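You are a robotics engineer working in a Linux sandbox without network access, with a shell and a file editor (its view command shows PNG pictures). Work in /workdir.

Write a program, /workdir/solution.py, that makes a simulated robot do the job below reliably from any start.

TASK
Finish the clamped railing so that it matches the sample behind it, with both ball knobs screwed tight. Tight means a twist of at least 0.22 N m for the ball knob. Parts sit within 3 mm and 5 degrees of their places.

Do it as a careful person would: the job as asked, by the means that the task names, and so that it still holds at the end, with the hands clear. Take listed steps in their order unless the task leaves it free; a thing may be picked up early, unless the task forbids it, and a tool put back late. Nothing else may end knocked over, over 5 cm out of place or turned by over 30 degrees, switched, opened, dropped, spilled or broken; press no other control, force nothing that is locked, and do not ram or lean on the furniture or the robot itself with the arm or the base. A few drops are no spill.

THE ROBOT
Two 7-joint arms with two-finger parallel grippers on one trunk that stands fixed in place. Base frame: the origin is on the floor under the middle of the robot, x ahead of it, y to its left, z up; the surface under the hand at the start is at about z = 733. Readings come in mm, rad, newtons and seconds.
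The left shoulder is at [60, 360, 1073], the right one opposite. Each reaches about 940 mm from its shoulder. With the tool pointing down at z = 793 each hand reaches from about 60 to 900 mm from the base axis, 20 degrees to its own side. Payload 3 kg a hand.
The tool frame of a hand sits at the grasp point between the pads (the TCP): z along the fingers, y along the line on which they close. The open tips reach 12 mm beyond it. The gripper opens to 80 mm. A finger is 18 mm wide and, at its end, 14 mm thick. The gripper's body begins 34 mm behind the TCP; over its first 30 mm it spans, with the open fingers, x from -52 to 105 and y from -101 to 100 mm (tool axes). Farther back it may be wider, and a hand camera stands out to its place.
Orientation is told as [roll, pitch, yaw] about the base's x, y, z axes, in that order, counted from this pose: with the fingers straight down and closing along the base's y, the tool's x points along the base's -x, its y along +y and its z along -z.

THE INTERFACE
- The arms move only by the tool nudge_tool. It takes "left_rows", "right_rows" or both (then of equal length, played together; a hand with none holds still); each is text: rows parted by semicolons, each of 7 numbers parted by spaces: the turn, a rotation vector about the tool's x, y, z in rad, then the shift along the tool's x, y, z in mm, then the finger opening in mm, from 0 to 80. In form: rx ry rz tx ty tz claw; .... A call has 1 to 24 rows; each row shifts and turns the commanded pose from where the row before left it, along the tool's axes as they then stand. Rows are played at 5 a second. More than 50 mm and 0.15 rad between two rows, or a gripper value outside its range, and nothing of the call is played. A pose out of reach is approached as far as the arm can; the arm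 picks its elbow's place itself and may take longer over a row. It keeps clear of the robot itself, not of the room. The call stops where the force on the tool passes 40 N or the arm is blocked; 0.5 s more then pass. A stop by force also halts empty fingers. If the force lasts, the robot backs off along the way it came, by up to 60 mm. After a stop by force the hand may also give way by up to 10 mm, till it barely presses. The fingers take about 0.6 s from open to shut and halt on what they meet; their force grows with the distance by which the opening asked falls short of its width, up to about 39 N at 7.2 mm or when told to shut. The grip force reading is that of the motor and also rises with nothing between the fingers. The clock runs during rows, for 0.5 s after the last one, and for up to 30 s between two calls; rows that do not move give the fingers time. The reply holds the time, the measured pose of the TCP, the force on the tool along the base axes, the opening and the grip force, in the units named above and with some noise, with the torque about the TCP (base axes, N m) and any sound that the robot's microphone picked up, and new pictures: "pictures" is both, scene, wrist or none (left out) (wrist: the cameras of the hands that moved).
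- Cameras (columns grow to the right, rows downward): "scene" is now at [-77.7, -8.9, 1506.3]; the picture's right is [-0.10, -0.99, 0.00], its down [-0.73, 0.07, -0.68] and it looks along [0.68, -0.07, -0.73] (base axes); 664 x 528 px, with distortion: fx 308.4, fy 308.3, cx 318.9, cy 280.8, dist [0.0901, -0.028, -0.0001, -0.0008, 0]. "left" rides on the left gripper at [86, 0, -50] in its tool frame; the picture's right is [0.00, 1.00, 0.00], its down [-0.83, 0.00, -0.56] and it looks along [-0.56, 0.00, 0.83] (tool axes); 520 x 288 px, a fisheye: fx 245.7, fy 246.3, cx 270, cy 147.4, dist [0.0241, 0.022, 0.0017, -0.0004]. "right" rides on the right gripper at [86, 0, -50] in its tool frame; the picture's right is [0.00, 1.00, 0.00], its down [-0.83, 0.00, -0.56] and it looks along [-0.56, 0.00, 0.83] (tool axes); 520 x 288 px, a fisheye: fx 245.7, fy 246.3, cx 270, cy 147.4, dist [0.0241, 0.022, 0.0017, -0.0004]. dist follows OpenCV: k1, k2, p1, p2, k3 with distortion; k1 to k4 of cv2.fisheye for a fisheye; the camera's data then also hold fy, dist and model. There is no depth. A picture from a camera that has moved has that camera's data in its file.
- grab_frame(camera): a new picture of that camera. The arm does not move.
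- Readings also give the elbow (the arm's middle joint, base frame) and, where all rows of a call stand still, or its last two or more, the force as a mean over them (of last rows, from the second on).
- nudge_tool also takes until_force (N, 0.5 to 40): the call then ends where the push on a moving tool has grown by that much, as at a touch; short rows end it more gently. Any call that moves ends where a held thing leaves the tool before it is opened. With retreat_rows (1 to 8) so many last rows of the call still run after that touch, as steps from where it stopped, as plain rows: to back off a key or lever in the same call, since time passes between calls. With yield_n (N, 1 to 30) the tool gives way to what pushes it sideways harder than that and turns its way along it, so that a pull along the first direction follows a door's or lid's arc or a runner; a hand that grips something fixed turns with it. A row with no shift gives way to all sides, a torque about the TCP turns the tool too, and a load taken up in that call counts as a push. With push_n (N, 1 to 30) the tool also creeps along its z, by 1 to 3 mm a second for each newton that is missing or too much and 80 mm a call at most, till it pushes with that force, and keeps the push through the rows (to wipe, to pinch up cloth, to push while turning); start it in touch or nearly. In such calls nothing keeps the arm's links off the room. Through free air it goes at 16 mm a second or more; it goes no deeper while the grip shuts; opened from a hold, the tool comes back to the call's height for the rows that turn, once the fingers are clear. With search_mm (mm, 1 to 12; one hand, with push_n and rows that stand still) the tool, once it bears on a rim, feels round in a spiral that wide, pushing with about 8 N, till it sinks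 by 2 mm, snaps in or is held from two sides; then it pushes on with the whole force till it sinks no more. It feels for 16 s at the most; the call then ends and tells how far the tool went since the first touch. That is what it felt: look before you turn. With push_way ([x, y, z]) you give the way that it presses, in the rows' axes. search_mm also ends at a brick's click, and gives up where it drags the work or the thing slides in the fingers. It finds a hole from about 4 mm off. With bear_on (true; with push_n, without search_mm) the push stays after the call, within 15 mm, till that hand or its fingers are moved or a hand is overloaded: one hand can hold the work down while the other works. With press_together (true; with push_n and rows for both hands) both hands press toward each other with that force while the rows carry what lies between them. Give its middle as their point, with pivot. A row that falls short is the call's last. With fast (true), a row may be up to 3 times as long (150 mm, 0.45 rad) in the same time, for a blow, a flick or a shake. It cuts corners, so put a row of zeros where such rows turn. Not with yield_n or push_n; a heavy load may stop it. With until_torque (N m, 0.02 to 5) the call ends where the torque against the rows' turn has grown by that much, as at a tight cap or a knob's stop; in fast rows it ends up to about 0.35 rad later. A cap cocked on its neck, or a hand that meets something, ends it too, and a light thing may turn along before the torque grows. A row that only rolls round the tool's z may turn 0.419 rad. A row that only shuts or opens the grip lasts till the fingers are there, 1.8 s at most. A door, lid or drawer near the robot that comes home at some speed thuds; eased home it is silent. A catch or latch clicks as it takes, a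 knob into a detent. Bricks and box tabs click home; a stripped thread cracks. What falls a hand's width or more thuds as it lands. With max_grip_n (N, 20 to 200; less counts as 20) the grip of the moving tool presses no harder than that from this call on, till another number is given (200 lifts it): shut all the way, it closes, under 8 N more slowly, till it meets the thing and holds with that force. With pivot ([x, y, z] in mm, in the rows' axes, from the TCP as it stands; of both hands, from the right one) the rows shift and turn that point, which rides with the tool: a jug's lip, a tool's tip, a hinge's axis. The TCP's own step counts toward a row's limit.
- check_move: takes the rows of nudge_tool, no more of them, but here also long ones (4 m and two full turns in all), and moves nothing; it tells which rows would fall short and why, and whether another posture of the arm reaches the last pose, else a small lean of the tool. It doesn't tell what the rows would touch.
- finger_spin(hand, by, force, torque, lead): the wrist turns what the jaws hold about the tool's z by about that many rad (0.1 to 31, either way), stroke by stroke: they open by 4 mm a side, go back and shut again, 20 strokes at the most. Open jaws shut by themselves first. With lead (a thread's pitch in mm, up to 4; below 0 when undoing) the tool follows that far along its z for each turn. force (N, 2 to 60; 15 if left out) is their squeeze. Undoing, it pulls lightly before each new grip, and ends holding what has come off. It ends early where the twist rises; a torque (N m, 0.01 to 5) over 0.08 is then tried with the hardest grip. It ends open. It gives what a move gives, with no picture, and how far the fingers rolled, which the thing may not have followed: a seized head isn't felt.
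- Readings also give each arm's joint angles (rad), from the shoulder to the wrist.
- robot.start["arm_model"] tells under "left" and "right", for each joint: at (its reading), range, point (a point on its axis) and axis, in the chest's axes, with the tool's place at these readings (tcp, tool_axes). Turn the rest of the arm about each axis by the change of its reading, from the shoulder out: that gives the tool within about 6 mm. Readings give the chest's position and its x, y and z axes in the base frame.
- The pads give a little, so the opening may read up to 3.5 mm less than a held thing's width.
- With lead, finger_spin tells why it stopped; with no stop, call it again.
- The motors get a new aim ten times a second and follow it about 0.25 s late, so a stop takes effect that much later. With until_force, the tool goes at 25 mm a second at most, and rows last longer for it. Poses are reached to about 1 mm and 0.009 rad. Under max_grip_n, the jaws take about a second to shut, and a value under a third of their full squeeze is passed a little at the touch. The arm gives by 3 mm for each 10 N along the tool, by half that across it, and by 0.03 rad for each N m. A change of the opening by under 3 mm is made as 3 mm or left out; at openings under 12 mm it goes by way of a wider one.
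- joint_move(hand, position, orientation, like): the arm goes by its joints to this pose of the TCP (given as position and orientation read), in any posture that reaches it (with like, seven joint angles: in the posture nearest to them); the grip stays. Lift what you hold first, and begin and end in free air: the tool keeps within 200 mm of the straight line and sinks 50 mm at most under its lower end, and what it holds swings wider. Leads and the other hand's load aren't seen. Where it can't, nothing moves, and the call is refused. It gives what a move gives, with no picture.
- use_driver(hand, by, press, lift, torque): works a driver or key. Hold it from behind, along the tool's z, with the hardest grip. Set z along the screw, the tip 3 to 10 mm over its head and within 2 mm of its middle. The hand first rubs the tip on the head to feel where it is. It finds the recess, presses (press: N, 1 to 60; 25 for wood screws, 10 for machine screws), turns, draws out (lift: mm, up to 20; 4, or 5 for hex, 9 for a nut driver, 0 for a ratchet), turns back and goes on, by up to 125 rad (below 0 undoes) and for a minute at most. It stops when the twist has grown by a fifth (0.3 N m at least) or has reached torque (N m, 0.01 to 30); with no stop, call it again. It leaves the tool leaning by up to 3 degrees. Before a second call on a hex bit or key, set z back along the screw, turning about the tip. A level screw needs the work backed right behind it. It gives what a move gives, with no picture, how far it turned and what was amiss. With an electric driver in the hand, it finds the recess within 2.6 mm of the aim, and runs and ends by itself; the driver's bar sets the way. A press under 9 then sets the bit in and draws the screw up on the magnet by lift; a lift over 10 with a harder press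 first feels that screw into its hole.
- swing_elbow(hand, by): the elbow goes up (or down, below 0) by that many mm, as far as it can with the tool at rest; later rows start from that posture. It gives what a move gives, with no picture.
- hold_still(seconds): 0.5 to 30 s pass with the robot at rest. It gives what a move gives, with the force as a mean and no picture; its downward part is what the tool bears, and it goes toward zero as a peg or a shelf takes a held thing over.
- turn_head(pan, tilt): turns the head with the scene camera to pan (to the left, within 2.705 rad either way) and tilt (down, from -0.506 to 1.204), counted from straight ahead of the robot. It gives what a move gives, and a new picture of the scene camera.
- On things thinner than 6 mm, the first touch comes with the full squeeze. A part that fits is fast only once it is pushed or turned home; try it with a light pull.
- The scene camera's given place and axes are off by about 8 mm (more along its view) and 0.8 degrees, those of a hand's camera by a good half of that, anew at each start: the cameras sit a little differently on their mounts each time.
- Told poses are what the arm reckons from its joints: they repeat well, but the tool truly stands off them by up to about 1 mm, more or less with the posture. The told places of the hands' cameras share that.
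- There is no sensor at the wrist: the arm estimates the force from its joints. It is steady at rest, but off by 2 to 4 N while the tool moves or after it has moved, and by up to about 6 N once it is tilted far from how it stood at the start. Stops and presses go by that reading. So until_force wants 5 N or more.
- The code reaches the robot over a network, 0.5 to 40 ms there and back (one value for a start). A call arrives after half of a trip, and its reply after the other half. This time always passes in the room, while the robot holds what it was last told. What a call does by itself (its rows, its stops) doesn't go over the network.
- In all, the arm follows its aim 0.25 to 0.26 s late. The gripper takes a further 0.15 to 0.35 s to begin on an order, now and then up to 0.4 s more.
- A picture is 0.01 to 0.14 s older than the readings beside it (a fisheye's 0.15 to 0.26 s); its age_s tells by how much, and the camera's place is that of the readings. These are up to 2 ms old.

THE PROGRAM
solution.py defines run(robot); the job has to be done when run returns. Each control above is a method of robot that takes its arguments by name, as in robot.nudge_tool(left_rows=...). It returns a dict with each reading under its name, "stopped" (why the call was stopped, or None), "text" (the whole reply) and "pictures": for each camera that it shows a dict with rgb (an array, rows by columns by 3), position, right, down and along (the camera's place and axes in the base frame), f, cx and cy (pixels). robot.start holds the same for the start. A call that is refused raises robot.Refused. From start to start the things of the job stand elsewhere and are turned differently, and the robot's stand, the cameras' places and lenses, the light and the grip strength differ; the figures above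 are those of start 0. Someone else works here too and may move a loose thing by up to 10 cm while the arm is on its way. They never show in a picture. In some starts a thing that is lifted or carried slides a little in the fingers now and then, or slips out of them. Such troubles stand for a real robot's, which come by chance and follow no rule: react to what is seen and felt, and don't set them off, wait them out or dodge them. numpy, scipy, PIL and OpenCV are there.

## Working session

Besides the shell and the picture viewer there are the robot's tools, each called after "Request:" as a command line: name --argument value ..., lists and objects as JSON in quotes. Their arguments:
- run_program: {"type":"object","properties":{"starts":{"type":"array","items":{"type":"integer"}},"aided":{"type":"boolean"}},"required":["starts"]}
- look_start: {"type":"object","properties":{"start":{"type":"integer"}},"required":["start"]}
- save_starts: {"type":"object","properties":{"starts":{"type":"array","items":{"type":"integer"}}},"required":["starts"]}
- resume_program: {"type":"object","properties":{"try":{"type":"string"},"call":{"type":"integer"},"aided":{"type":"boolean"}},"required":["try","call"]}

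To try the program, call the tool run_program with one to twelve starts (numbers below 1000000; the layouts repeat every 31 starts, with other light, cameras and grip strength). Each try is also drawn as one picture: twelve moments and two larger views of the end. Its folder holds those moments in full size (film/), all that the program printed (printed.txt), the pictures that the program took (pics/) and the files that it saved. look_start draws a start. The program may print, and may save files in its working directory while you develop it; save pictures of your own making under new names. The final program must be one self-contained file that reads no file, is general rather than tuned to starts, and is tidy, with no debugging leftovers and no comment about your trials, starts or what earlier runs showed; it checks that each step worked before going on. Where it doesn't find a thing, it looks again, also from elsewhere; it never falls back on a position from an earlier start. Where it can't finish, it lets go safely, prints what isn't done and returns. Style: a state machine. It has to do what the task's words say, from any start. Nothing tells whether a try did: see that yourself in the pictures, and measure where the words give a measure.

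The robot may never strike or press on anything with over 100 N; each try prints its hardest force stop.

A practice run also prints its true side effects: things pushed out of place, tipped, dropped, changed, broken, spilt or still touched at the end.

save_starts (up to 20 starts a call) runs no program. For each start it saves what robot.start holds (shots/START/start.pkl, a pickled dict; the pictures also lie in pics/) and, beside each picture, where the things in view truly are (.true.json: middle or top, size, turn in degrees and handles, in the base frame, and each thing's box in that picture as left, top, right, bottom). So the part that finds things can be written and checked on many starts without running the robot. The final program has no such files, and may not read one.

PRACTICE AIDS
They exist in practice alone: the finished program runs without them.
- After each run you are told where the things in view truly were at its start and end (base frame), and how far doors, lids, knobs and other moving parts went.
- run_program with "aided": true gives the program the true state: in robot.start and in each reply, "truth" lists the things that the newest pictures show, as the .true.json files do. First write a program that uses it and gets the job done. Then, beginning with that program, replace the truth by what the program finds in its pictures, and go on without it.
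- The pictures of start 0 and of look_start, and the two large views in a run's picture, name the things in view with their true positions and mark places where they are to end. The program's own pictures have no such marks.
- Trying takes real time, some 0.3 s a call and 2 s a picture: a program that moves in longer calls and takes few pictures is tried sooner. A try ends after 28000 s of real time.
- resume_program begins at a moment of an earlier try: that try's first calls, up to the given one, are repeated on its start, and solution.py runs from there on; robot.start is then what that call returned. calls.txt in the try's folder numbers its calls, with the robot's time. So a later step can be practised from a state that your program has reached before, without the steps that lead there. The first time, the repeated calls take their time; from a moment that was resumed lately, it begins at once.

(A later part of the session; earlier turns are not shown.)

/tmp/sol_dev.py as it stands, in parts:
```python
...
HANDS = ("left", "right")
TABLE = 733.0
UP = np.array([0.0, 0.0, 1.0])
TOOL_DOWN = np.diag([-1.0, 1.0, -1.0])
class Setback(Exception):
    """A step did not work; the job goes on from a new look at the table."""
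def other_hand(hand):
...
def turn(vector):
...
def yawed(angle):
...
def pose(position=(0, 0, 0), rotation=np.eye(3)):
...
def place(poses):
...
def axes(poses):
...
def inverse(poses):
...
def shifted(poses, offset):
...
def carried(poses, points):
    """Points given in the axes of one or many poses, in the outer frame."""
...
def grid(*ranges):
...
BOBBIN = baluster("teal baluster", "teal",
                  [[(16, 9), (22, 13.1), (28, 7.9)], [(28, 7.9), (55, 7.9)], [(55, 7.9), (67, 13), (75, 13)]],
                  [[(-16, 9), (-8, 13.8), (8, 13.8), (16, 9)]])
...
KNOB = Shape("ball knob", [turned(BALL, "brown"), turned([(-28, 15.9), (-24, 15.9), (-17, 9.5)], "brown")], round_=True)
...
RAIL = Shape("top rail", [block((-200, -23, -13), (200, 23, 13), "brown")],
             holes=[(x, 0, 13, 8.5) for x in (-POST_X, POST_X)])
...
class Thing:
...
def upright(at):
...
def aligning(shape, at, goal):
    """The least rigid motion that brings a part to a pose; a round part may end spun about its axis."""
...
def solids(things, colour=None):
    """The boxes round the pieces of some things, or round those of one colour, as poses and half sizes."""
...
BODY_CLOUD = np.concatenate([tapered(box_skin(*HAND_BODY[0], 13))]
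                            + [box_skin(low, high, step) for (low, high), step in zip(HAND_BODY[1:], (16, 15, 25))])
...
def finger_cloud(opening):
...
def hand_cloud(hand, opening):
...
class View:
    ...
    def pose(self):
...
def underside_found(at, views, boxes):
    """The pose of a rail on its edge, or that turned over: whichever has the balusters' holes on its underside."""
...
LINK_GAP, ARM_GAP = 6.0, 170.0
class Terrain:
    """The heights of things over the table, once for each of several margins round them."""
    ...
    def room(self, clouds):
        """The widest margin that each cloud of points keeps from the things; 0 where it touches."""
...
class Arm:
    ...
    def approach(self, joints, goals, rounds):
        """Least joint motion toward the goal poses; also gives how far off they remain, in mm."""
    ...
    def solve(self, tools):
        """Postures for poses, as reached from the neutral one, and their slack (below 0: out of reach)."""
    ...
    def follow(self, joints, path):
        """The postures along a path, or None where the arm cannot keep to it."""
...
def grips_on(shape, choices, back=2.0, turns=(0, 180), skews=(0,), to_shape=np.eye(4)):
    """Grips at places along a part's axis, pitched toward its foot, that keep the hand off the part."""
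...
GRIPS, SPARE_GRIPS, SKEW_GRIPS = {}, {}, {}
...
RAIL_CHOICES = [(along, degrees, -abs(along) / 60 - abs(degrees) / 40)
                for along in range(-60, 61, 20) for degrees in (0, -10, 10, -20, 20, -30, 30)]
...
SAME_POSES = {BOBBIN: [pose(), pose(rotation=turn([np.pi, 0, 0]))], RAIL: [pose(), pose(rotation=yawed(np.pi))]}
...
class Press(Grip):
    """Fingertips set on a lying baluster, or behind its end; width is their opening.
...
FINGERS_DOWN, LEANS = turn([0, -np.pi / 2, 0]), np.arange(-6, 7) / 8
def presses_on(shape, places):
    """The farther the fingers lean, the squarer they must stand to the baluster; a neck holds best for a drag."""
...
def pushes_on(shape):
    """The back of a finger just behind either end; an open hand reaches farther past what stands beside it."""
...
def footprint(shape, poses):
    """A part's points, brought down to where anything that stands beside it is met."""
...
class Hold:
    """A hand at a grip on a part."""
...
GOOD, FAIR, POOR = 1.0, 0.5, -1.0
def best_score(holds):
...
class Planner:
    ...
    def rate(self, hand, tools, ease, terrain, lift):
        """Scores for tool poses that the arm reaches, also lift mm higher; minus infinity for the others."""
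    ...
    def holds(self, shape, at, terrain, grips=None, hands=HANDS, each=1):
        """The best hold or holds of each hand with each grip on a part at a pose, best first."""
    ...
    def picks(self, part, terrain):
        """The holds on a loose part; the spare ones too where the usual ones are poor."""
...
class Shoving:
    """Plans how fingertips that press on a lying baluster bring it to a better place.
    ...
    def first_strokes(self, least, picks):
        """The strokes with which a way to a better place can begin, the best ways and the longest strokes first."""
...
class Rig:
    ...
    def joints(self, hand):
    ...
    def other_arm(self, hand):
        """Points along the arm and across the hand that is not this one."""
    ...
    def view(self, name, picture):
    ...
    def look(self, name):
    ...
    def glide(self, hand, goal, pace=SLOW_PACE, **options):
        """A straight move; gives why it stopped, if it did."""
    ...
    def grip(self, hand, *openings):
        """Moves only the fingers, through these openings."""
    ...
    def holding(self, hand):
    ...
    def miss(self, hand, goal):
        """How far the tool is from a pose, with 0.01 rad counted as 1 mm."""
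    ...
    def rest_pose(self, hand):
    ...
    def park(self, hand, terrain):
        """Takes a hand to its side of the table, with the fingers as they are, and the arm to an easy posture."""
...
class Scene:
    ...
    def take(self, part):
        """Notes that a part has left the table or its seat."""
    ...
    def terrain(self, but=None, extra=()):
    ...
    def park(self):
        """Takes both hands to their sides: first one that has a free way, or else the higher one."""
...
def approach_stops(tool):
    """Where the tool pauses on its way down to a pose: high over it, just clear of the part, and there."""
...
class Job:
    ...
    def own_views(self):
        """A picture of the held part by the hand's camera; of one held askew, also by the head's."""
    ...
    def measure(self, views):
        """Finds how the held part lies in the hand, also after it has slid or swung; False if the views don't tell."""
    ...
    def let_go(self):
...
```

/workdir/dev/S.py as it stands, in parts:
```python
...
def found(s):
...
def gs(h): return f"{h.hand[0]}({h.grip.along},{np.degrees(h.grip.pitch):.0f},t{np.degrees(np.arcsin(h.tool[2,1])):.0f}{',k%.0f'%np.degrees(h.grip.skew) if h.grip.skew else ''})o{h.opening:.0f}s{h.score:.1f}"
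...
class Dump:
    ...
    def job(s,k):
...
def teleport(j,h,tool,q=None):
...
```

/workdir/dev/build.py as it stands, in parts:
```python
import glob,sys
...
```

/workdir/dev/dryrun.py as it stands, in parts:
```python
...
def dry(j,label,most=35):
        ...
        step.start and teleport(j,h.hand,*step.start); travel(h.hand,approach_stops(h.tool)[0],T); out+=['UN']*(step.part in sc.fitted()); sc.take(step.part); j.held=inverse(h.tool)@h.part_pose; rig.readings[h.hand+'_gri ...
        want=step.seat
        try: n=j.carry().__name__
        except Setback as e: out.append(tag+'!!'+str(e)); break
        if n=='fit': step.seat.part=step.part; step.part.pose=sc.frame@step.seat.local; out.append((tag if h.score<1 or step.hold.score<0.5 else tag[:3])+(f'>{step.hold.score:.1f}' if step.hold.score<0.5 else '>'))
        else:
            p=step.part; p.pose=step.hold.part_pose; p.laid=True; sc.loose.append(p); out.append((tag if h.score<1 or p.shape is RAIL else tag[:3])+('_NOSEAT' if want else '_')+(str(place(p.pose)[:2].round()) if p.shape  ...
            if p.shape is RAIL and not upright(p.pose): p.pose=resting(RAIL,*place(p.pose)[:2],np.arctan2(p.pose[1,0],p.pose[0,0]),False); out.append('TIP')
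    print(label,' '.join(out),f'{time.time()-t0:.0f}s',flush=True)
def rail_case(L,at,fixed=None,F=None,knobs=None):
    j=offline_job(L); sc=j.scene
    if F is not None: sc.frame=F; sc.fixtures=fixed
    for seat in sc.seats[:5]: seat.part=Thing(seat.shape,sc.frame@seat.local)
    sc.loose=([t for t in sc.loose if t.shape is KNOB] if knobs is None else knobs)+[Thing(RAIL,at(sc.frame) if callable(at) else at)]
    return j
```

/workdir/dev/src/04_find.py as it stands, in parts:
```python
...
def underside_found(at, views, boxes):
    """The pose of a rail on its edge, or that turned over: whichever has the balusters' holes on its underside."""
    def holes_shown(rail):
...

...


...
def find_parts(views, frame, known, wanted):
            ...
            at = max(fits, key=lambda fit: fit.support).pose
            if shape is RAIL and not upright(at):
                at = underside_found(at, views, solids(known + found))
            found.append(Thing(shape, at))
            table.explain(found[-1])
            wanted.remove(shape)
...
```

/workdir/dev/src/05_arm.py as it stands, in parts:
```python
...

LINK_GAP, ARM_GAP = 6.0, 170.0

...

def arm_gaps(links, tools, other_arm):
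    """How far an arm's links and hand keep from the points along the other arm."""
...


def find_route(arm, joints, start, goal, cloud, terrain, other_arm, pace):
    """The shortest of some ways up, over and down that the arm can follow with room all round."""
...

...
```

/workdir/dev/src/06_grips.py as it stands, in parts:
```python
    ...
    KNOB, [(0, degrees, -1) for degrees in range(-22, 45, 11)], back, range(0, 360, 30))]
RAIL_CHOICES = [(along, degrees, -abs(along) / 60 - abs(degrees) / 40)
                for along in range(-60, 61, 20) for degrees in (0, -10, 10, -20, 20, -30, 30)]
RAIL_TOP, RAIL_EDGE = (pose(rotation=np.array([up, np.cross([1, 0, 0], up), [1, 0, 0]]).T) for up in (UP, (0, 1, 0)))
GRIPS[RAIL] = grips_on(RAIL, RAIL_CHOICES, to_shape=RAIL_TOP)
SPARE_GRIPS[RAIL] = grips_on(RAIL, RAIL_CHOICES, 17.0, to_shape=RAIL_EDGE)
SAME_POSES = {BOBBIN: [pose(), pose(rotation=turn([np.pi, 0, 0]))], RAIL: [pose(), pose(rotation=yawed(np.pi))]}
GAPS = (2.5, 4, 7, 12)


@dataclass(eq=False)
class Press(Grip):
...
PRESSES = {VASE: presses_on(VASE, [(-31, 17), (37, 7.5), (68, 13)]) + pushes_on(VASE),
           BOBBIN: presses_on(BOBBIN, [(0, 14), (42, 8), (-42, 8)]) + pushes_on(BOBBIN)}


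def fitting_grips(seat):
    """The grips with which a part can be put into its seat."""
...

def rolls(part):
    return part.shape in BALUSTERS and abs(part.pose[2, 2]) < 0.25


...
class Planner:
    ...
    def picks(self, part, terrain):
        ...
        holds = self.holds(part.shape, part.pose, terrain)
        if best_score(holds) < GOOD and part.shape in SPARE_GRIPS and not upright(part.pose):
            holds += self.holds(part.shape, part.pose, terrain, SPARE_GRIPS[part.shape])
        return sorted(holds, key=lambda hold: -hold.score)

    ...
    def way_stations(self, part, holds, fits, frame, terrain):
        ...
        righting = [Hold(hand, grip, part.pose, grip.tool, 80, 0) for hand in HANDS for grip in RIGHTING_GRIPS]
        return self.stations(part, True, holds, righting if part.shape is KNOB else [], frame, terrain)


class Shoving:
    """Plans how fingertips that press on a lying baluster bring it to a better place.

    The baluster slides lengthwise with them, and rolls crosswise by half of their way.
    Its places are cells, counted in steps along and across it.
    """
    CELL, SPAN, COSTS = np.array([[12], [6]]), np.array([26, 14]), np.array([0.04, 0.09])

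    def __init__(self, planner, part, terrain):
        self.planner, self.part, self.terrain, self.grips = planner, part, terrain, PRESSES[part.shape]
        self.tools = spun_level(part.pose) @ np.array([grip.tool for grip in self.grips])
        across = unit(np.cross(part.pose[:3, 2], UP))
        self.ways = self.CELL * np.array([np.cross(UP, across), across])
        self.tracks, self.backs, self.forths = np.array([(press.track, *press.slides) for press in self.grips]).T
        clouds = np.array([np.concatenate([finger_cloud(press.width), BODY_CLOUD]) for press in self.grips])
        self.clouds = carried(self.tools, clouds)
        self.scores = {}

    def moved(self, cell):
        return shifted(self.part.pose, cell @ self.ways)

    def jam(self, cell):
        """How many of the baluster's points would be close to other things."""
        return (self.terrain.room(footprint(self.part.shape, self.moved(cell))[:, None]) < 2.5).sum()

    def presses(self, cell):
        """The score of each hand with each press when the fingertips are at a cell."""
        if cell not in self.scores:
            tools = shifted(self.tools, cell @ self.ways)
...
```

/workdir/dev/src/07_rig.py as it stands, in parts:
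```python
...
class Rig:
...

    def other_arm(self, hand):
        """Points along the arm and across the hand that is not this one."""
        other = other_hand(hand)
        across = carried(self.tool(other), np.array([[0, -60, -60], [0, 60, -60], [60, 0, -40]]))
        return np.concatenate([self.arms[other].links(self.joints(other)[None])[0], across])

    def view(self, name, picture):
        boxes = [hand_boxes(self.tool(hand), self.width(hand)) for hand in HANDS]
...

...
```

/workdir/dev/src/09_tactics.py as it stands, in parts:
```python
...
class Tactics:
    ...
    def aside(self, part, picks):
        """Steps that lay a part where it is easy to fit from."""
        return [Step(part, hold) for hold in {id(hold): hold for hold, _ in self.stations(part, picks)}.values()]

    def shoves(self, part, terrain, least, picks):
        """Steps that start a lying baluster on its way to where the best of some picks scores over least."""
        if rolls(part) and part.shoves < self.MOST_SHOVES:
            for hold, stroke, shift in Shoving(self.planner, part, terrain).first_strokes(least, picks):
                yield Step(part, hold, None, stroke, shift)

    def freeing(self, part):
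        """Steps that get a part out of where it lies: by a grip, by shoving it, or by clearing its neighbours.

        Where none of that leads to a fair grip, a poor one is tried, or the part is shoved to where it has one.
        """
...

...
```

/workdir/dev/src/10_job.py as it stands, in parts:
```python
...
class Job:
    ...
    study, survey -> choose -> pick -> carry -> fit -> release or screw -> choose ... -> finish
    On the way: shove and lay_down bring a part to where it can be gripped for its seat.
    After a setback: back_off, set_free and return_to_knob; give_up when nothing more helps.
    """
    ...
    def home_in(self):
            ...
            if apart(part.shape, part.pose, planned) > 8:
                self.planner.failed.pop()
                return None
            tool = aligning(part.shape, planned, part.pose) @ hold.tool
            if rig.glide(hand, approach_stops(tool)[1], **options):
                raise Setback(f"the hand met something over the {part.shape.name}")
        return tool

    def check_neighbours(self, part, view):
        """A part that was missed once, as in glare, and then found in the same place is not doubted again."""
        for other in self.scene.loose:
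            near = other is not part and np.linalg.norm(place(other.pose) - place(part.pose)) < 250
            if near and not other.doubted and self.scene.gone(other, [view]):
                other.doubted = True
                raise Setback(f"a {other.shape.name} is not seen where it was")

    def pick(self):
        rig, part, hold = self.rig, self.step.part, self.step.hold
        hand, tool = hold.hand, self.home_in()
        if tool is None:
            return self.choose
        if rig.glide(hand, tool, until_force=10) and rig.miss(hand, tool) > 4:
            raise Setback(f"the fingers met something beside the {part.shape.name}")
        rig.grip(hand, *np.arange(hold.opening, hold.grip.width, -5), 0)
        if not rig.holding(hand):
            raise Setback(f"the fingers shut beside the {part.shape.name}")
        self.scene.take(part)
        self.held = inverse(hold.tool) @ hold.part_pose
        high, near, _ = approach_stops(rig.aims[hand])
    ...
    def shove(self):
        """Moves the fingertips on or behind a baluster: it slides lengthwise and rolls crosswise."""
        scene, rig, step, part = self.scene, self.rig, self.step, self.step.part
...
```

```bash
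cd /workdir/dev; cp -r src /tmp/src_v14b; cp /tmp/src_v14/09_tactics.py src/09_tactics.py; cat > e206.py <<'EOF'
from ed import *
# ---- finding: which way up
sub('04','''    """The pose of a rail on its edge, or that turned over: whichever has the balusters' holes on its underside."""''',
'''    """The pose of a rail, or that turned over: whichever has the balusters' holes on its underside."""''')
sub('04','''            if shape is RAIL and not upright(at):
                at = underside_found(at, views, solids(known + found))
            found.append(Thing(shape, at))
''','''            found.append(Thing(shape, underside_found(at, views, solids(known + found)) if shape is RAIL else at))
''')
# ---- grips
between('06','RAIL_CHOICES = [','SAME_POSES = ','''RAIL_CHOICES = [(along, degrees, -abs(along) / 60 - abs(degrees) / 40)
                for along in range(-60, 61, 20) for degrees in (0, -10, 10, -20, 20, -30, 30)]
RAIL_ENDS = [(along, degrees * np.sign(along), 0) for along in (-60, 60) for degrees in (10, 25)]
RAIL_TOP, RAIL_EDGE, RAIL_UNDERSIDE = (pose(rotation=np.array([up, np.cross([1, 0, 0], up), [1, 0, 0]]).T)
                                       for up in (UP, (0, 1, 0), -UP))
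GRIPS[RAIL] = grips_on(RAIL, RAIL_CHOICES, to_shape=RAIL_TOP)
SPARE_GRIPS[RAIL] = (grips_on(RAIL, RAIL_CHOICES, 17.0, to_shape=RAIL_EDGE)
                     + grips_on(RAIL, RAIL_ENDS, to_shape=RAIL_UNDERSIDE))
TAKING_OVER = grips_on(RAIL, RAIL_ENDS, 17.0, to_shape=RAIL_EDGE)
''')
sub('06','''           BOBBIN: presses_on(BOBBIN, [(0, 14), (42, 8), (-42, 8)]) + pushes_on(BOBBIN)}
''','''           BOBBIN: presses_on(BOBBIN, [(0, 14), (42, 8), (-42, 8)]) + pushes_on(BOBBIN)}
RAIL_PRESSES = [Press(pose(rotation=yawed(yaw) @ turn([0, pitch, 0]) @ TOOL_DOWN) @ pose([9 * np.sign(pitch), 0, -12]),
                      0, -abs(pitch), pitch, 0, track=np.inf) for yaw, pitch in grid(np.arange(12) * np.pi / 6, LEANS)]
''')
sub('06','''def rolls(part):''','''def upside_down(part):
    return part.shape is RAIL and part.pose[2, 2] < -0.8


def rolls(part):''')
sub('06','''        if best_score(holds) < GOOD and part.shape in SPARE_GRIPS and not upright(part.pose):
''','''        if best_score(holds) < GOOD and (upside_down(part) or not upright(part.pose)):
''')
sub('06','''        return self.stations(part, True, holds, righting if part.shape is KNOB else [], frame, terrain)
''','''        return self.stations(part, True, holds, righting if part.shape is KNOB else [], frame, terrain)

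    def drags(self, rail, frame, terrain, least):
        """Holds with the fingertips on a rail, each with a way off from the frame to where a pick scores over least."""
        tools = pose(place(rail.pose) + (rail.pose[2, 3] - TABLE) * UP) @ np.array([p.tool for p in RAIL_PRESSES])
        ease = np.minimum(terrain.room(carried(tools, np.concatenate([finger_cloud(0), BODY_CLOUD]))), 12)
        scores = np.array([self.rate(hand, tools, ease, terrain, 35) for hand in HANDS])
        scores += [press.merit for press in RAIL_PRESSES]
        for way in sorted(grid((0, -40, 40), (90, 60, 30), [0]) @ axes(frame).T, key=lambda way: abs(way[1])):
            there = Thing(RAIL, shifted(rail.pose, way))
            if terrain.room(footprint(RAIL, there.pose)) and best_score(self.picks(there, terrain)) > least:
                for h, k in zip(*np.unravel_index(np.argsort(-scores, axis=None)[:10], scores.shape)):
                    if scores[h, k] > -np.inf:
                        yield Hold(HANDS[h], RAIL_PRESSES[k], rail.pose, tools[k], 0, scores[h, k]), way[None], way

    def meetings(self, giver, held, terrain):
        """Tool poses that hold an upside-down rail out aslant, each with the other hand's hold on its edge."""
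        taker, options = other_hand(giver), []
        x, y, yaw = grid((440, 520), (-70, 0, 70), np.arange(12) * np.pi / 6).T
        poses = pose(np.stack([x, y, 0 * x + 1020], 1), yawed(yaw) @ turn([0.75 * np.pi, 0, 0]))
        for same in SAME_POSES[RAIL]:
            tools = poses @ same @ inverse(held)
            scores = self.rate(giver, tools, np.full(len(tools), 12), terrain, 0)
            for at, tool, score in list(zip(poses, tools, scores)):
                giving = arm_points(self.arms[giver].links(self.arms[giver].solve(tool[None])[0]), tool[None])[0]
                for hold in self.holds(RAIL, at, terrain, TAKING_OVER, [taker]) if score > -np.inf else []:
                    links = self.arms[taker].links(self.arms[taker].solve(hold.tool[None])[0])
                    if arm_gaps(links, hold.tool[None], giving)[0] > HANDS_GAP:
                        options.append((score + hold.score, tool, hold))
        return [option[1:] for option in sorted(options, key=lambda option: -option[0])]
''')
sub('05','LINK_GAP, ARM_GAP = 6.0, 170.0','LINK_GAP, ARM_GAP, HANDS_GAP = 6.0, 170.0, 140.0')
between('05','def arm_gaps(','def find_route','''def arm_points(links, tools):
    """Points along an arm and across its hand."""
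    return np.concatenate([links, carried(tools, np.array([[0, -60, -60], [0, 60, -60], [60, 0, -40]]))], -2)


def arm_gaps(links, tools, other_arm):
    """How far an arm's links and hand keep from the points of the other arm."""
    return np.linalg.norm(arm_points(links, tools)[:, :, None] - other_arm, axis=-1).min((1, 2))


''')
between('07','    def other_arm(self, hand):','    def view(','''    def other_arm(self, hand):
        other = other_hand(hand)
        return arm_points(self.arms[other].links(self.joints(other)[None])[0], self.tool(other))

''')
# ---- tactics
sub('09','''        """Steps that lay a part where it is easy to fit from."""
        return [Step(part, hold) for hold in {id(hold): hold for hold, _ in self.stations(part, picks)}.values()]
''','''        """Steps that lay a part where it is easy to fit from; an upside-down rail changes hands on its way there."""
        useful = picks if upside_down(part) else {id(hold): hold for hold, _ in self.stations(part, picks)}.values()
        return [Step(part, hold) for hold in useful]
''')
between('09','    def shoves(self','    def freeing','''    def shoves(self, part, terrain, least, picks):
        """Steps that start a lying baluster or the rail on its way to where a pick scores over least."""
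        strokes = []
        if part.shoves < self.MOST_SHOVES and rolls(part):
            strokes = Shoving(self.planner, part, terrain).first_strokes(least, picks)
        if part.shoves < self.FEW_SHOVES and part.shape is RAIL:
            strokes = self.planner.drags(part, self.scene.frame, terrain, least)
        return (Step(part, hold, None, stroke, shift) for hold, stroke, shift in strokes)

''')
EOF
python3 e206.py; cat ed.py; grep -n "SPARE_GRIPS" src/*.py
```

```text
def sub(f,a,b,n=1):
    import glob
    p=glob.glob('/workdir/dev/src/'+f+'*')[0] if f[0].isdigit() else '/workdir/dev/'+f; s=open(p).read(); assert s.count(a)>=1,(f,a)
    if n==1: assert s.count(a)==1,(f,a,s.count(a))
    open(p,'w').write(s.replace(a,b))
def between(f,a,z,b):
    "replace from a up to (not including) z"
    import glob
    p=glob.glob('/workdir/dev/src/'+f+'*')[0] if f[0].isdigit() else '/workdir/dev/'+f; s=open(p).read(); assert s.count(a)==1,(f,a,s.count(a))
    i=s.index(a); k=s.index(z,i+1) if z else len(s); open(p,'w').write(s[:i]+b+s[k:])
src/06_grips.py:48:GRIPS, SPARE_GRIPS, SKEW_GRIPS = {}, {}, {}
src/06_grips.py:49:GRIPS[VASE], SPARE_GRIPS[VASE], SKEW_GRIPS[VASE] = baluster_grips(
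src/06_grips.py:51:GRIPS[BOBBIN], SPARE_GRIPS[BOBBIN], SKEW_GRIPS[BOBBIN] = baluster_grips(BOBBIN, [(0, 0.3), (42, 0), (71, -0.3)])
src/06_grips.py:54:SPARE_GRIPS[KNOB] = [grip for back in (2.0, 6.0) for grip in grips_on(
src/06_grips.py:62:SPARE_GRIPS[RAIL] = (grips_on(RAIL, RAIL_CHOICES, 17.0, to_shape=RAIL_EDGE)
src/06_grips.py:253:            holds += self.holds(part.shape, part.pose, terrain, SPARE_GRIPS[part.shape])
```

```bash
cd /workdir/dev; cat > e207.py <<'EOF'
from ed import *
sub('10','''    On the way: shove and lay_down bring a part to where it can be gripped for its seat.
''','''    On the way: shove, hand_over and lay_down bring a part to where it can be gripped for its seat.
''')
sub('10','''        if rig.glide(hand, tool, until_force=10) and rig.miss(hand, tool) > 4:
            raise Setback(f"the fingers met something beside the {part.shape.name}")
        rig.grip(hand, *np.arange(hold.opening, hold.grip.width, -5), 0)
        if not rig.holding(hand):
            raise Setback(f"the fingers shut beside the {part.shape.name}")
        self.scene.take(part)
''','''        self.close_on(hold, tool)
        self.scene.take(part)
''')
sub('10','''    def pick(self):
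''','''    def close_on(self, hold, tool):
        """Takes the open fingers round the part and shuts them."""
        rig, hand, name = self.rig, hold.hand, self.step.part.shape.name
        if rig.glide(hand, tool, until_force=10) and rig.miss(hand, tool) > 4:
            raise Setback(f"the fingers met something beside the {name}")
        rig.grip(hand, *np.arange(hold.opening, hold.grip.width, -5), 0)
        if not rig.holding(hand):
            raise Setback(f"the fingers shut beside the {name}")

    def pick(self):
''')
sub('10','''        self.planner.failed.pop()
        return self.carry

''','''        self.planner.failed.pop()
        return self.hand_over if upside_down(part) else self.carry

    def hand_over(self):
        """Holds an upside-down rail out aslant, for the other hand to take it by its edge."""
        scene, rig, step, giver = self.scene, self.rig, self.step, self.step.hold.hand
        terrain, load = scene.terrain(), carried(self.held, RAIL.cloud)
        for tool, hold in self.planner.meetings(giver, self.held, terrain)[:20]:
            if rig.travel(giver, tool, terrain, load):
                break
        else:
            raise Setback("there is no place to hand the top rail over")
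        planned, self.helper = tool @ self.held, hold.hand
        terrain = scene.terrain(extra=[Thing(RAIL, planned)])
        if not rig.travel(hold.hand, hold.tool @ pose([0, 0, -80]), terrain, opening=hold.opening):
            raise Setback("the other hand has no way to the top rail")
        self.measure([rig.look(giver), rig.look(hold.hand)])
        self.close_on(hold, aligning(RAIL, planned, step.part.pose) @ hold.tool)
        self.let_go()
        step.hold, self.held, self.helper = hold, inverse(hold.tool) @ hold.part_pose, None
        rig.park(giver, terrain)
        self.measure(self.own_views())
        return self.carry

''')
sub('10','''        """Moves the fingertips on or behind a baluster: it slides lengthwise and rolls crosswise."""''',
'''        """Moves the fingertips on or behind a part: it slides along, or, a baluster crosswise, rolls."""''')
EOF
python3 e207.py; python3 - <<'EOF'
import re
s=open('/workdir/dev/dryrun.py').read()
s=s.replace("""        want=step.seat
""","""        want=step.seat
        if upside_down(step.part):
            t1=time.time(); ms=j.planner.meetings(h.hand,j.held,sc.terrain()); T=sc.terrain(); load=carried(j.held,RAIL.cloud)
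            for k,(tool,hold) in enumerate(ms[:20]):
                if travel(h.hand,tool,T,load): break
            else: out.append(f'NOMEET{len(ms)}'); break
            T=sc.terrain(extra=[Thing(RAIL,tool@j.held)])
            if not travel(hold.hand,hold.tool@pose([0,0,-80]),T,opening=hold.opening): out.append('NOTAKER'); break
            a=rig.arms[hold.hand]; q=a.follow(rig.joints(hold.hand),hold.tool@pose(grid([0],[0],range(-80,1,10))))
            if q is None: out.append('NOGLIDE'); break
            teleport(j,hold.hand,hold.tool,q[-1])
            d=np.linalg.norm(carried(tool,hand_cloud(h.hand,80))[:,None]-carried(hold.tool,hand_cloud(hold.hand,60)),axis=-1).min()
            high=approach_stops(tool)[0]; teleport(j,h.hand,high,rig.arms[h.hand].approach(rig.joints(h.hand)[None],high[None],6)[0][0])
            ok=travel(h.hand,rig.rest_pose(h.hand),T); teleport(j,h.hand,rig.rest_pose(h.hand))
            out.append(f'{tag} MEET{k}/{len(ms)} {place(tool).round()} {gs(hold)} gap{d:.0f} park{ok} {time.time()-t1:.0f}s')
            step.hold=h=hold; j.held=inverse(hold.tool)@hold.part_pose; step.part.pose=hold.part_pose; rig.readings[h.hand+'_gripper_width']=25
""")
open('/workdir/dev/dryrun.py','w').write(s)
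EOF
cat > t115.py <<'EOF'
from dryrun import *
def case(L,dx,dy,yaw,roll):
    def at(F):
        h=13 if roll%180==0 else 23
        return F@pose([dx,dy,h-36],yawed(np.radians(yaw))@turn([np.radians(roll),0,0]))
    j=rail_case(L,at); sc=j.scene
    sc.loose=[t for t in sc.loose if t.shape is RAIL or Terrain([t]).room(footprint(RAIL,sc.loose[-1].pose))>7]
    sc.seats=sc.seats[:6+len(sc.loose)-1]
    dry(j,f'{L} {dx,dy,yaw,roll}')
if __name__=='__main__':
  for L in (20,3):
    for a in ((18,65,-2,180),(18,65,-2,0),(-20,92,-5,90),(-20,92,-5,-90),(40,170,12,180),(0,180,0,90)): case(L,*a)
EOF
export OMP_NUM_THREADS=1 OPENBLAS_NUM_THREADS=1; timeout 550 python3 t115.py
```

```text
20 (18, 65, -2, 180) SHOVE[-60.  -0.]tor(0,-21,t0)o0s2.0 tor(-60,-10,t-0)o60s1.6 MEET0/69 [ 554. -121. 1024.] l(-60,-10,t45)o50s0.5 gap71 parkTrue 4s tor(-60,-10,t-0)o60s1.6_[ 480. -111.] TIP tor> bar> bar> DONE 7s
20 (18, 65, -2, 0) SHOVE[-60.  -0.]tor(0,-21,t0)o0s2.0 tor> bar> bar> DONE 2s
20 (-20, 92, -5, 90) SHOVE[-30.  -0.]tor(0,0,t0)o0s2.5 SHOVE[-30.  -0.]tor(0,0,t0)o0s2.5 tol(0,0,t0)o50s1.3_[ 600. -151.] TIP tor> bar> bar> DONE 4s
20 (-20, 92, -5, -90) SHOVE[-30.  -0.]tor(0,0,t0)o0s2.5 SHOVE[-30.  -0.]tor(0,0,t0)o0s2.5 tol(0,0,t0)o50s1.3_[ 480. -111.] TIP tor> bar> bar> DONE 4s
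20 (40, 170, 12, 180) tol(-60,-10,t0)o70s2.2 MEET0/69 [ 554.  121. 1024.] r(60,10,t-45)o50s0.5 gap71 parkTrue 4s tol(-60,-10,t0)o70s2.2_[510.   9.] TIP tor> bar> bar> DONE 6s
20 (0, 180, 0, 90) tol(0,0,t0)o50s1.3_[ 570. -151.] TIP tor> bar> bar> DONE 3s
3 (18, 65, -2, 180) SHOVE[-60.  -0.]tor(0,-21,t0)o0s2.0 tor(-60,-10,t-0)o60s1.6 MEET0/69 [ 553. -121. 1023.] l(-60,-10,t45)o50s0.5 gap70 parkTrue 4s tor(-60,-10,t-0)o60s1.6_[ 480. -150.] TIP tor> bar> bar> DONE 7s
3 (18, 65, -2, 0) SHOVE[-60.  -0.]tor(0,-21,t0)o0s2.0 tor> bar> bar> DONE 2s
3 (-20, 92, -5, 90) SHOVE[-30.  -0.]tor(0,0,t0)o0s2.5 SHOVE[-30.  -0.]tor(0,0,t0)o0s2.5 tol(0,0,t0)o50s1.3_[ 600. -150.] TIP tor> bar> bar> DONE 4s
3 (-20, 92, -5, -90) SHOVE[-30.  -0.]tor(0,0,t0)o0s2.5 SHOVE[-30.  -0.]tor(0,0,t0)o0s2.5 tol(0,0,t0)o50s1.3_[ 510. -150.] TIP tor> bar> bar> DONE 4s
3 (40, 170, 12, 180) tol(-60,-10,t-0)o70s2.2 MEET0/69 [ 553.  121. 1023.] r(60,10,t-45)o50s0.5 gap71 parkTrue 4s tol(-60,-10,t-0)o70s2.2_[ 540. -110.] TIP tor> bar> bar> DONE 7s
3 (0, 180, 0, 90) tol(0,0,t0)o50s1.3_[ 570. -150.] TIP tor> bar> bar> DONE 3s
```

```bash
cd /workdir/dev; cat > e208.py <<'EOF'
from ed import *
sub('06','''        for way in sorted(grid((0, -40, 40), (90, 60, 30), [0]) @ axes(frame).T, key=lambda way: abs(way[1])):
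''','''        for way in grid((0, -40, 40), (90, 60, 30), [0]) @ axes(frame).T:
''')
EOF
python3 e208.py; cd ..; python3 dev/build.py tail_log tail_state
```

```text
2683 lines
```

Request:
resume_program --try "040_start1136" --call 361

```text
start 1136: the program ran to its end; ended at 3580 s after 1314 calls; force stops 1, the hardest at 40 N; side effects: none; picture: runs/043_start1136/film.png
truly, at the start (base frame, mm): brown vase baluster middle [811.0, -13.0, 749.0], turned -168.0 degrees; teal bobbin baluster middle [710.0, -460.0, 828.0], turned -90.0 degrees; brown vase baluster middle [727.0, 108.0, 749.0], turned 95.0 degrees; teal bobbin baluster middle [780.0, -460.0, 828.0], turned -90.0 degrees; brown vase baluster middle [734.0, 255.0, 749.0], turned -78.0 degrees; top rail middle [613.0, -137.0, 746.0], turned -101.0 degrees; ball knob middle [505.0, -327.0, 757.0], turned -77.0 degrees; ball knob middle [583.0, -428.0, 757.0], turned -71.0 degrees
truly, at the end (base frame, mm): brown vase baluster middle [739.0, -151.0, 844.0], turned 124.0 degrees; teal bobbin baluster middle [740.0, -95.0, 844.0], turned -39.0 degrees; brown vase baluster middle [739.0, -262.0, 844.0], turned 41.0 degrees; teal bobbin baluster middle [740.0, -207.0, 844.0], turned -48.0 degrees; brown vase baluster middle [740.0, -38.0, 844.0], turned 139.0 degrees; top rail middle [575.0, -37.0, 756.0], turned -105.0 degrees; ball knob middle [505.0, -327.0, 757.0], turned -77.0 degrees; ball knob middle [583.0, -428.0, 757.0], turned -71.0 degrees
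or the top rail.
Setback: there is no place to hand the top rail over.
Setback: there is no place for the top rail.
Setback: there is no place to hand the top rail over.
Setback: there is no place for the top rail.
Setback: there is no place to hand the top rail over.
Setback: there is no place for the top rail.
Setback: there is no place to hand the top rail over.
Setback: there is no place for the top rail.
Setback: there is no place to hand the top rail over.
Setback: there is no place for the top rail.
Setback: there is no place to hand the top rail over.
Setback: there is no place for the top rail.
Setback: there is no place to hand the top rail over.
Setback: there is no place for the top rail.
Setback: there is no place to hand the top rail over.
Setback: there is no place for the top rail.
Setback: there is no place to hand the top rail over.
Setback: there is no place for the top rail.
Setback: there is no place to hand the top rail over.
Setback: there is no place for the top rail.
Setback: there is no place to hand the top rail over.
Setback: there is no place for the top rail.
Setback: there is no place to hand the top rail over.
Setback: there is no place for the top rail.
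Setback: there is no place to hand the top rail over.
Setback: there is no place for the top rail.
Setback: there is no place to hand the top rail over.
Setback: there is no place for the top rail.
Setback: there is no place to hand the top rail over.
Setback: there is no place for the top rail.
Setback: there is no place to hand the top rail over.
Setback: there is no place for the top rail.
Setback: there is no place to hand the top rail over.
Setback: there is no place for the top rail.
Setback: there is no place to hand the top rail over.
Setback: there is no place for the top rail.
Setback: there is no place to hand the top rail over.
Setback: there is no place for the top rail.
Setback: there is no place to hand the top rail over.
Setback: there is no place for the top rail.
Setback: there is no place to hand the top rail over.
Setback: there is no place for the top rail.
Setback: there is no place to hand the top rail over.
Setback: there is no place for the top rail.
Setback: there is no place to hand the top rail over.
Setback: there is no place for the top rail.
Setback: there is no place to hand the top rail over.
Setback: the top rail has left the fingers.
Not done: a top rail is not in its place; a ball knob is not in its place; a ball knob is not in its place.
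```

```bash
cd /workdir; md5sum solution.py; grep -v "fit#" runs/043_start1136/log.txt | cut -c1-330 | head -70
```

```text
c918be1ab5f2121b30ba159a475df77a  solution.py
[799s c0] SURVEY
[835s c19] CHOOSE
[835s c20] PICK brown baluster [553.5  89.3 748.6] l(-31,0,t0)o57s2.6   
[859s c30] CARRY
[863s c31] LAY_DOWN brown baluster [554.1  92.4 841.7] l(-31,0,t0)o57s2.4   
[866s c34]     nudge_tool left {'until_force': 8} -> stopped in row 9 (left hand): the force on the tool changed by as much as was asked; the commanded pose now lies on the row's line, as far along as the tool got [463.9 115.7 751.3] F [ 0.9 -1.6  2.3] w 32.3   
[866s c34]     lower -> -2.4
[873s c38] CHOOSE
[877s c40] PICK brown baluster [480.1  89.  748.3] l(71,45,t0)o50s2.3 seat  
[896s c50] CARRY
[904s c52] FIT brown baluster [480.1  90.3 840.7] l(71,45,t1)o34s1.2 seat  
[911s c57]     lower -> -1.4
[911s c57] RELEASE
[918s c62] CHOOSE
[928s c65] SHOVE top rail [ 674.3 -169.2  745.5] r(0,-21,t0)o0s2.0   (array([-90. ,   0.2,  -0.2]), array([-90. ,   0.2,  -0.2]))
[937s c70]     q [0.15, 0.65, 0.09, 2.0, -0.8, 0.18, 0.97] solve [0.45, 0.65, -0.17, 2.06, -0.21, 0.09, 0.54]
[939s c71]       glide [ 681.  -172.4  777.5] at [ 680.4 -172.1  777.6] F [-1.4 -0.3  2.5]
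[941s c72]     nudge_tool right {'until_force': 8} -> stopped in row 6 (right hand): the force on the tool changed by as much as was asked; the commanded pose now lies on the row's line, as far along as the tool got [ 681.2 -171.8  773.8] F [-2.1 -1.3  3.3] w 0.0   
[941s c72]       glide [ 681.  -172.4  761.5] at [ 681.2 -171.8  773.8] F [-2.1 -1.3  3.3]
[952s c76] CHOOSE
[957s c79] PICK top rail [ 589.2 -172.2  745.4] l(-60,-10,t0)o70s2.2   
[978s c89] HAND_OVER
[983s c90]     nudge_tool left {} -> stopped in row 6 (left hand): the held thing left the tool; the commanded pose is now the measured one [574.  -27.8 910.2] F [ 0.4 -1.   0.5] w 28.4   
[983s c90] SETBACK the left hand did not get there: stopped in row 6 (left hand): the held thing left the tool; the commanded pose is now the measured one
[983s c90] BACK_OFF
[990s c93] SURVEY
[1028s c112] CHOOSE
[1028s c113] PICK top rail [ 568.7 -108.2  746.3] r(-60,-10,t-0)o70s2.3   
[1051s c123] HAND_OVER
[1051s c123] SETBACK there is no place to hand the top rail over
[1051s c123] BACK_OFF
[1058s c126] CARRY
[1058s c126] SETBACK there is no place for the top rail
[1058s c126] BACK_OFF
[1063s c129] SET_FREE
[1075s c134] SURVEY
[1112s c152] CHOOSE
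[1112s c153] PICK top rail [ 568.8 -111.4  746.4] r(-60,-10,t-0)o70s2.3   
[1134s c163] HAND_OVER
[1134s c163] SETBACK there is no place to hand the top rail over
[1134s c163] BACK_OFF
[1142s c166] CARRY
[1142s c166] SETBACK there is no place for the top rail
[1142s c166] BACK_OFF
[1146s c169] SET_FREE
[1152s c171]     nudge_tool right {'until_force': 8} -> stopped in row 15 (right hand): the force on the tool changed by as much as was asked; the commanded pose now lies on the row's line, as far along as the tool got [581.9 -51.9 750.9] F [ 0.9  0.1 -0.4] w 45.9   
[1158s c174] SURVEY
[1195s c192] CHOOSE
[1195s c193] PICK top rail [ 568.6 -113.   746.4] r(-60,-10,t-0)o70s2.3   
[1222s c203] HAND_OVER
[1222s c203] SETBACK there is no place to hand the top rail over
[1222s c203] BACK_OFF
[1231s c206] CARRY
[1231s c206] SETBACK there is no place for the top rail
[1231s c206] BACK_OFF
[1236s c209] SET_FREE
[1241s c211]     nudge_tool right {'until_force': 8} -> stopped in row 15 (right hand): the force on the tool changed by as much as was asked; the commanded pose now lies on the row's line, as far along as the tool got [582.6 -51.1 750.2] F [-1.2  0.2  1.1] w 45.9   
[1248s c214] SURVEY
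[1286s c233] CHOOSE
[1286s c234] PICK top rail [ 569.6 -111.1  746.3] r(-60,-10,t-0)o70s2.3   
[1309s c244] HAND_OVER
[1309s c244] SETBACK there is no place to hand the top rail over
[1309s c244] BACK_OFF
[1317s c247] CARRY
[1317s c247] SETBACK there is no place for the top rail
[1317s c247] BACK_OFF
[1322s c250] SET_FREE
[1334s c255] SURVEY
[1372s c274] CHOOSE
[1372s c275] PICK top rail [ 569.  -110.8  746.3] r(-60,-10,t-0)o70s2.3   
```

View /workdir/runs/043_start1136/film.png

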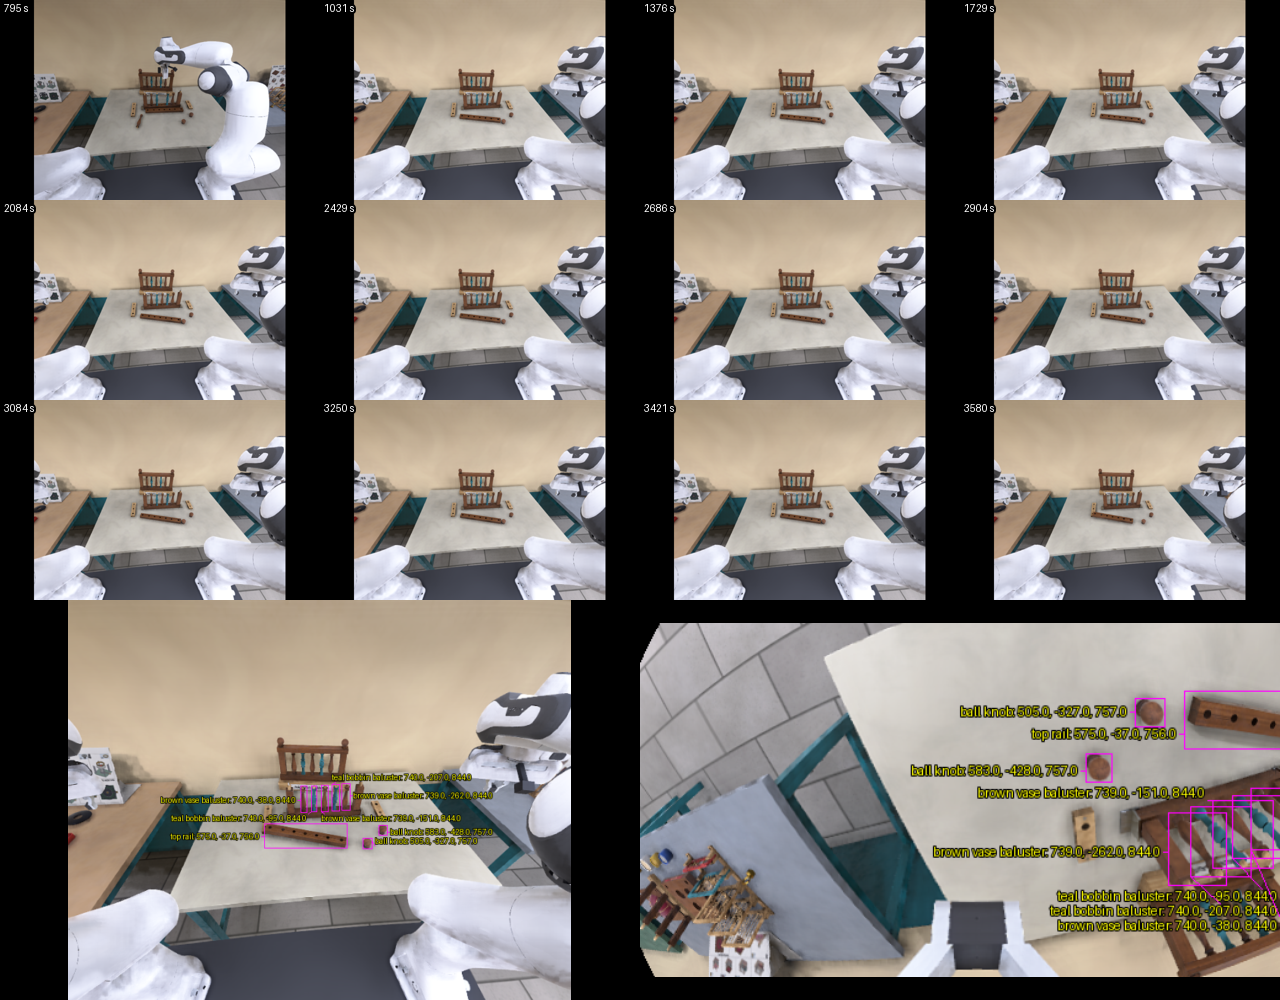

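```bash
cd /workdir; grep -v "fit#" runs/043_start1136/log.txt | cut -c1-330 | tail -22; grep -n "passed\|40 N" runs/043_start1136/log.txt | cut -c1-300; sed -n '/c79\] PICK top rail/,/c90\] BACK_OFF/p' runs/043_start1136/log.txt | cut -c1-200;  sed -n '/c113\] PICK top rail/,/c126\] CARRY/p' runs/043_start1136/log.txt | cut -c1-200
```

```text
[3404s c1231] SET_FREE
[3410s c1233]     nudge_tool right {'until_force': 8} -> stopped in row 15 (right hand): the force on the tool changed by as much as was asked; the commanded pose now lies on the row's line, as far along as the tool got [586.4 -53.  749.7] F [-0.3  0.5 -0.3] w 45.9   
[3416s c1236] SURVEY
[3454s c1255] CHOOSE
[3454s c1256] PICK top rail [ 569.5 -112.2  746.5] r(-60,-10,t-0)o70s2.3   
[3479s c1266] HAND_OVER
[3479s c1266] SETBACK there is no place to hand the top rail over
[3479s c1266] BACK_OFF
[3486s c1269] CARRY
[3486s c1269] SETBACK there is no place for the top rail
[3486s c1269] BACK_OFF
[3491s c1272] SET_FREE
[3503s c1277] SURVEY
[3539s c1295] CHOOSE
[3539s c1296] PICK top rail [579.2 -44.4 756.4] r(-60,-10,t-3)o70s2.2   
[3561s c1306] HAND_OVER
[3561s c1306] SETBACK there is no place to hand the top rail over
[3561s c1306] BACK_OFF
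[3567s c1308]     nudge_tool right {'until_force': 20} -> stopped in row 2 (right hand): the held thing left the tool; the commanded pose is now the measured one [596.4  14.4 874.1] F [-0.4 -0.5  0.7] w 33.0   
[3569s c1310] SETBACK the top rail has left the fingers
[3569s c1310] BACK_OFF
[3576s c1313] GIVE_UP
202:[1854s c497]     nudge_tool right {'until_force': 8} -> stopped in row 15 (right hand): the force on the tool passed its limit at 40 N (the readings are from after the stop); the commanded pose is now the measured one [583.7 -51.5 750.2] F [-0.2 -0.1 -1.2] w 45.9   
[957s c79] PICK top rail [ 589.2 -172.2  745.4] l(-60,-10,t0)o70s2.2   
[963s c81]       fit#18 refit RAIL [29] sup 0.98 n 105 err 4.6 moved [-0.2  4.6 -0. ] 5.0
[967s c83]       fit#19 refit RAIL [29, 30] sup 0.99 n 175 err 3.6 moved [-0.5  6.4 -0.4] 7.0
[978s c89]       fit#20 fitted RAIL [31] sup 0.90 n 9 err 1.5 moved [ 0.7  0.1 -1.8] 2.6
[978s c89] HAND_OVER
[983s c90]     nudge_tool left {} -> stopped in row 6 (left hand): the held thing left the tool; the commanded pose is now the measured one [574.  -27.8 910.2] F [ 0.4 -1.   0.5] w 28.4   
[983s c90] SETBACK the left hand did not get there: stopped in row 6 (left hand): the held thing left the tool; the commanded pose is now the measured one
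[983s c90] BACK_OFF
[1028s c113] PICK top rail [ 568.7 -108.2  746.3] r(-60,-10,t-0)o70s2.3   
[1036s c115]       fit#21 refit RAIL [40] sup 0.97 n 85 err 2.1 moved [2.  0.9 0. ] 2.9
[1040s c117]       fit#22 refit RAIL [40, 41] sup 0.97 n 130 err 1.6 moved [-0.2  0.2  0.1] 0.5
[1051s c123]       fit#23 fitted RAIL [42] sup 1.00 n 26 err 1.5 moved [ 1.1 -0.  -2.9] 11.9
[1051s c123] HAND_OVER
[1051s c123] SETBACK there is no place to hand the top rail over
[1051s c123] BACK_OFF
[1058s c126]       fit#24 fitted RAIL [43] sup 0.96 n 25 err 1.5 moved [ 0.   0.  -0.1] 0.3
[1058s c126] CARRY
```

```bash
cd /workdir/dev; export OMP_NUM_THREADS=1 OPENBLAS_NUM_THREADS=1; cat > t116.py <<'EOF'
from dryrun import *
D=Dump('043_start1136')
k=[i for i,s in enumerate(D.d['states']) if s[0]=='pick' and s[1]==113][0]
j=D.job(k); sc=j.scene; rail=[t for t in sc.loose if t.shape is RAIL][0]; print(rail.pose)
T=sc.terrain(rail)
for h in j.planner.picks(rail,T):
    t=time.time(); ms=j.planner.meetings(h.hand,inverse(h.tool)@h.part_pose,T); held=inverse(h.tool)@h.part_pose
    print(gs(h),place(h.tool),'cam',h.tool[:3,0],'rail middle in tool',place(held),len(ms),f'{time.time()-t:.1f}s')
EOF
timeout 300 python3 t116.py
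```

```text
[[   0.21    0.98    0.    568.71]
 [   0.98   -0.21   -0.   -108.25]
 [  -0.      0.     -1.    746.33]
 [   0.      0.      0.      1.  ]]
r(-60,-10,t-0)o70s2.3 [581.5  -48.97 749.92] cam [-0.21 -0.96  0.17] rail middle in tool [59.09  0.   14.07] 0 3.1s
r(60,10,t-0)o70s2.3 [581.5  -48.97 749.92] cam [-0.21 -0.96  0.17] rail middle in tool [59.09  0.   14.07] 0 3.2s
r(-60,-25,t-0)o70s2.3 [581.84 -47.36 751.21] cam [-0.19 -0.89  0.42] rail middle in tool [54.38  0.   30.76] 0 3.0s
r(60,25,t-0)o70s2.3 [581.84 -47.36 751.21] cam [-0.19 -0.89  0.42] rail middle in tool [54.38  0.   30.76] 0 3.1s
l(-60,-10,t0)o70s2.2 [ 555.92 -167.51  749.91] cam [0.21 0.96 0.17] rail middle in tool [59.09  0.   14.04] 0 3.3s
l(60,10,t0)o70s2.2 [ 555.92 -167.51  749.91] cam [0.21 0.96 0.17] rail middle in tool [59.09  0.   14.04] 0 3.1s
l(-60,-10,t0)o70s2.2 [581.5  -48.97 749.92] cam [ 0.21  0.96 -0.17] rail middle in tool [-59.09  -0.    14.07] 69 3.1s
l(60,10,t0)o70s2.2 [581.5  -48.97 749.92] cam [ 0.21  0.96 -0.17] rail middle in tool [-59.09   0.    14.07] 69 3.1s
r(-60,-10,t-0)o70s2.2 [ 555.92 -167.51  749.91] cam [-0.21 -0.96 -0.17] rail middle in tool [-59.09   0.    14.04] 69 3.1s
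r(60,10,t-0)o70s2.2 [ 555.92 -167.51  749.91] cam [-0.21 -0.96 -0.17] rail middle in tool [-59.09  -0.    14.04] 69 3.1s
l(-60,-25,t-0)o70s2.1 [581.84 -47.36 751.21] cam [-0.19 -0.89  0.42] rail middle in tool [54.38  0.   30.76] 0 2.8s
l(60,25,t-0)o70s2.1 [581.84 -47.36 751.21] cam [-0.19 -0.89  0.42] rail middle in tool [54.38  0.   30.76] 0 2.9s
l(-60,-25,t0)o60s1.1 [581.84 -47.36 751.21] cam [ 0.19  0.89 -0.42] rail middle in tool [-54.38   0.    30.76] 67 3.0s
l(60,25,t0)o60s1.1 [581.84 -47.36 751.21] cam [ 0.19  0.89 -0.42] rail middle in tool [-54.38   0.    30.76] 67 3.0s
r(-60,-25,t-0)o60s1.0 [ 555.57 -169.11  751.21] cam [-0.19 -0.89 -0.42] rail middle in tool [-54.38  -0.    30.73] 67 2.9s
r(60,25,t-0)o60s1.0 [ 555.57 -169.11  751.21] cam [-0.19 -0.89 -0.42] rail middle in tool [-54.38  -0.    30.73] 67 3.1s
```

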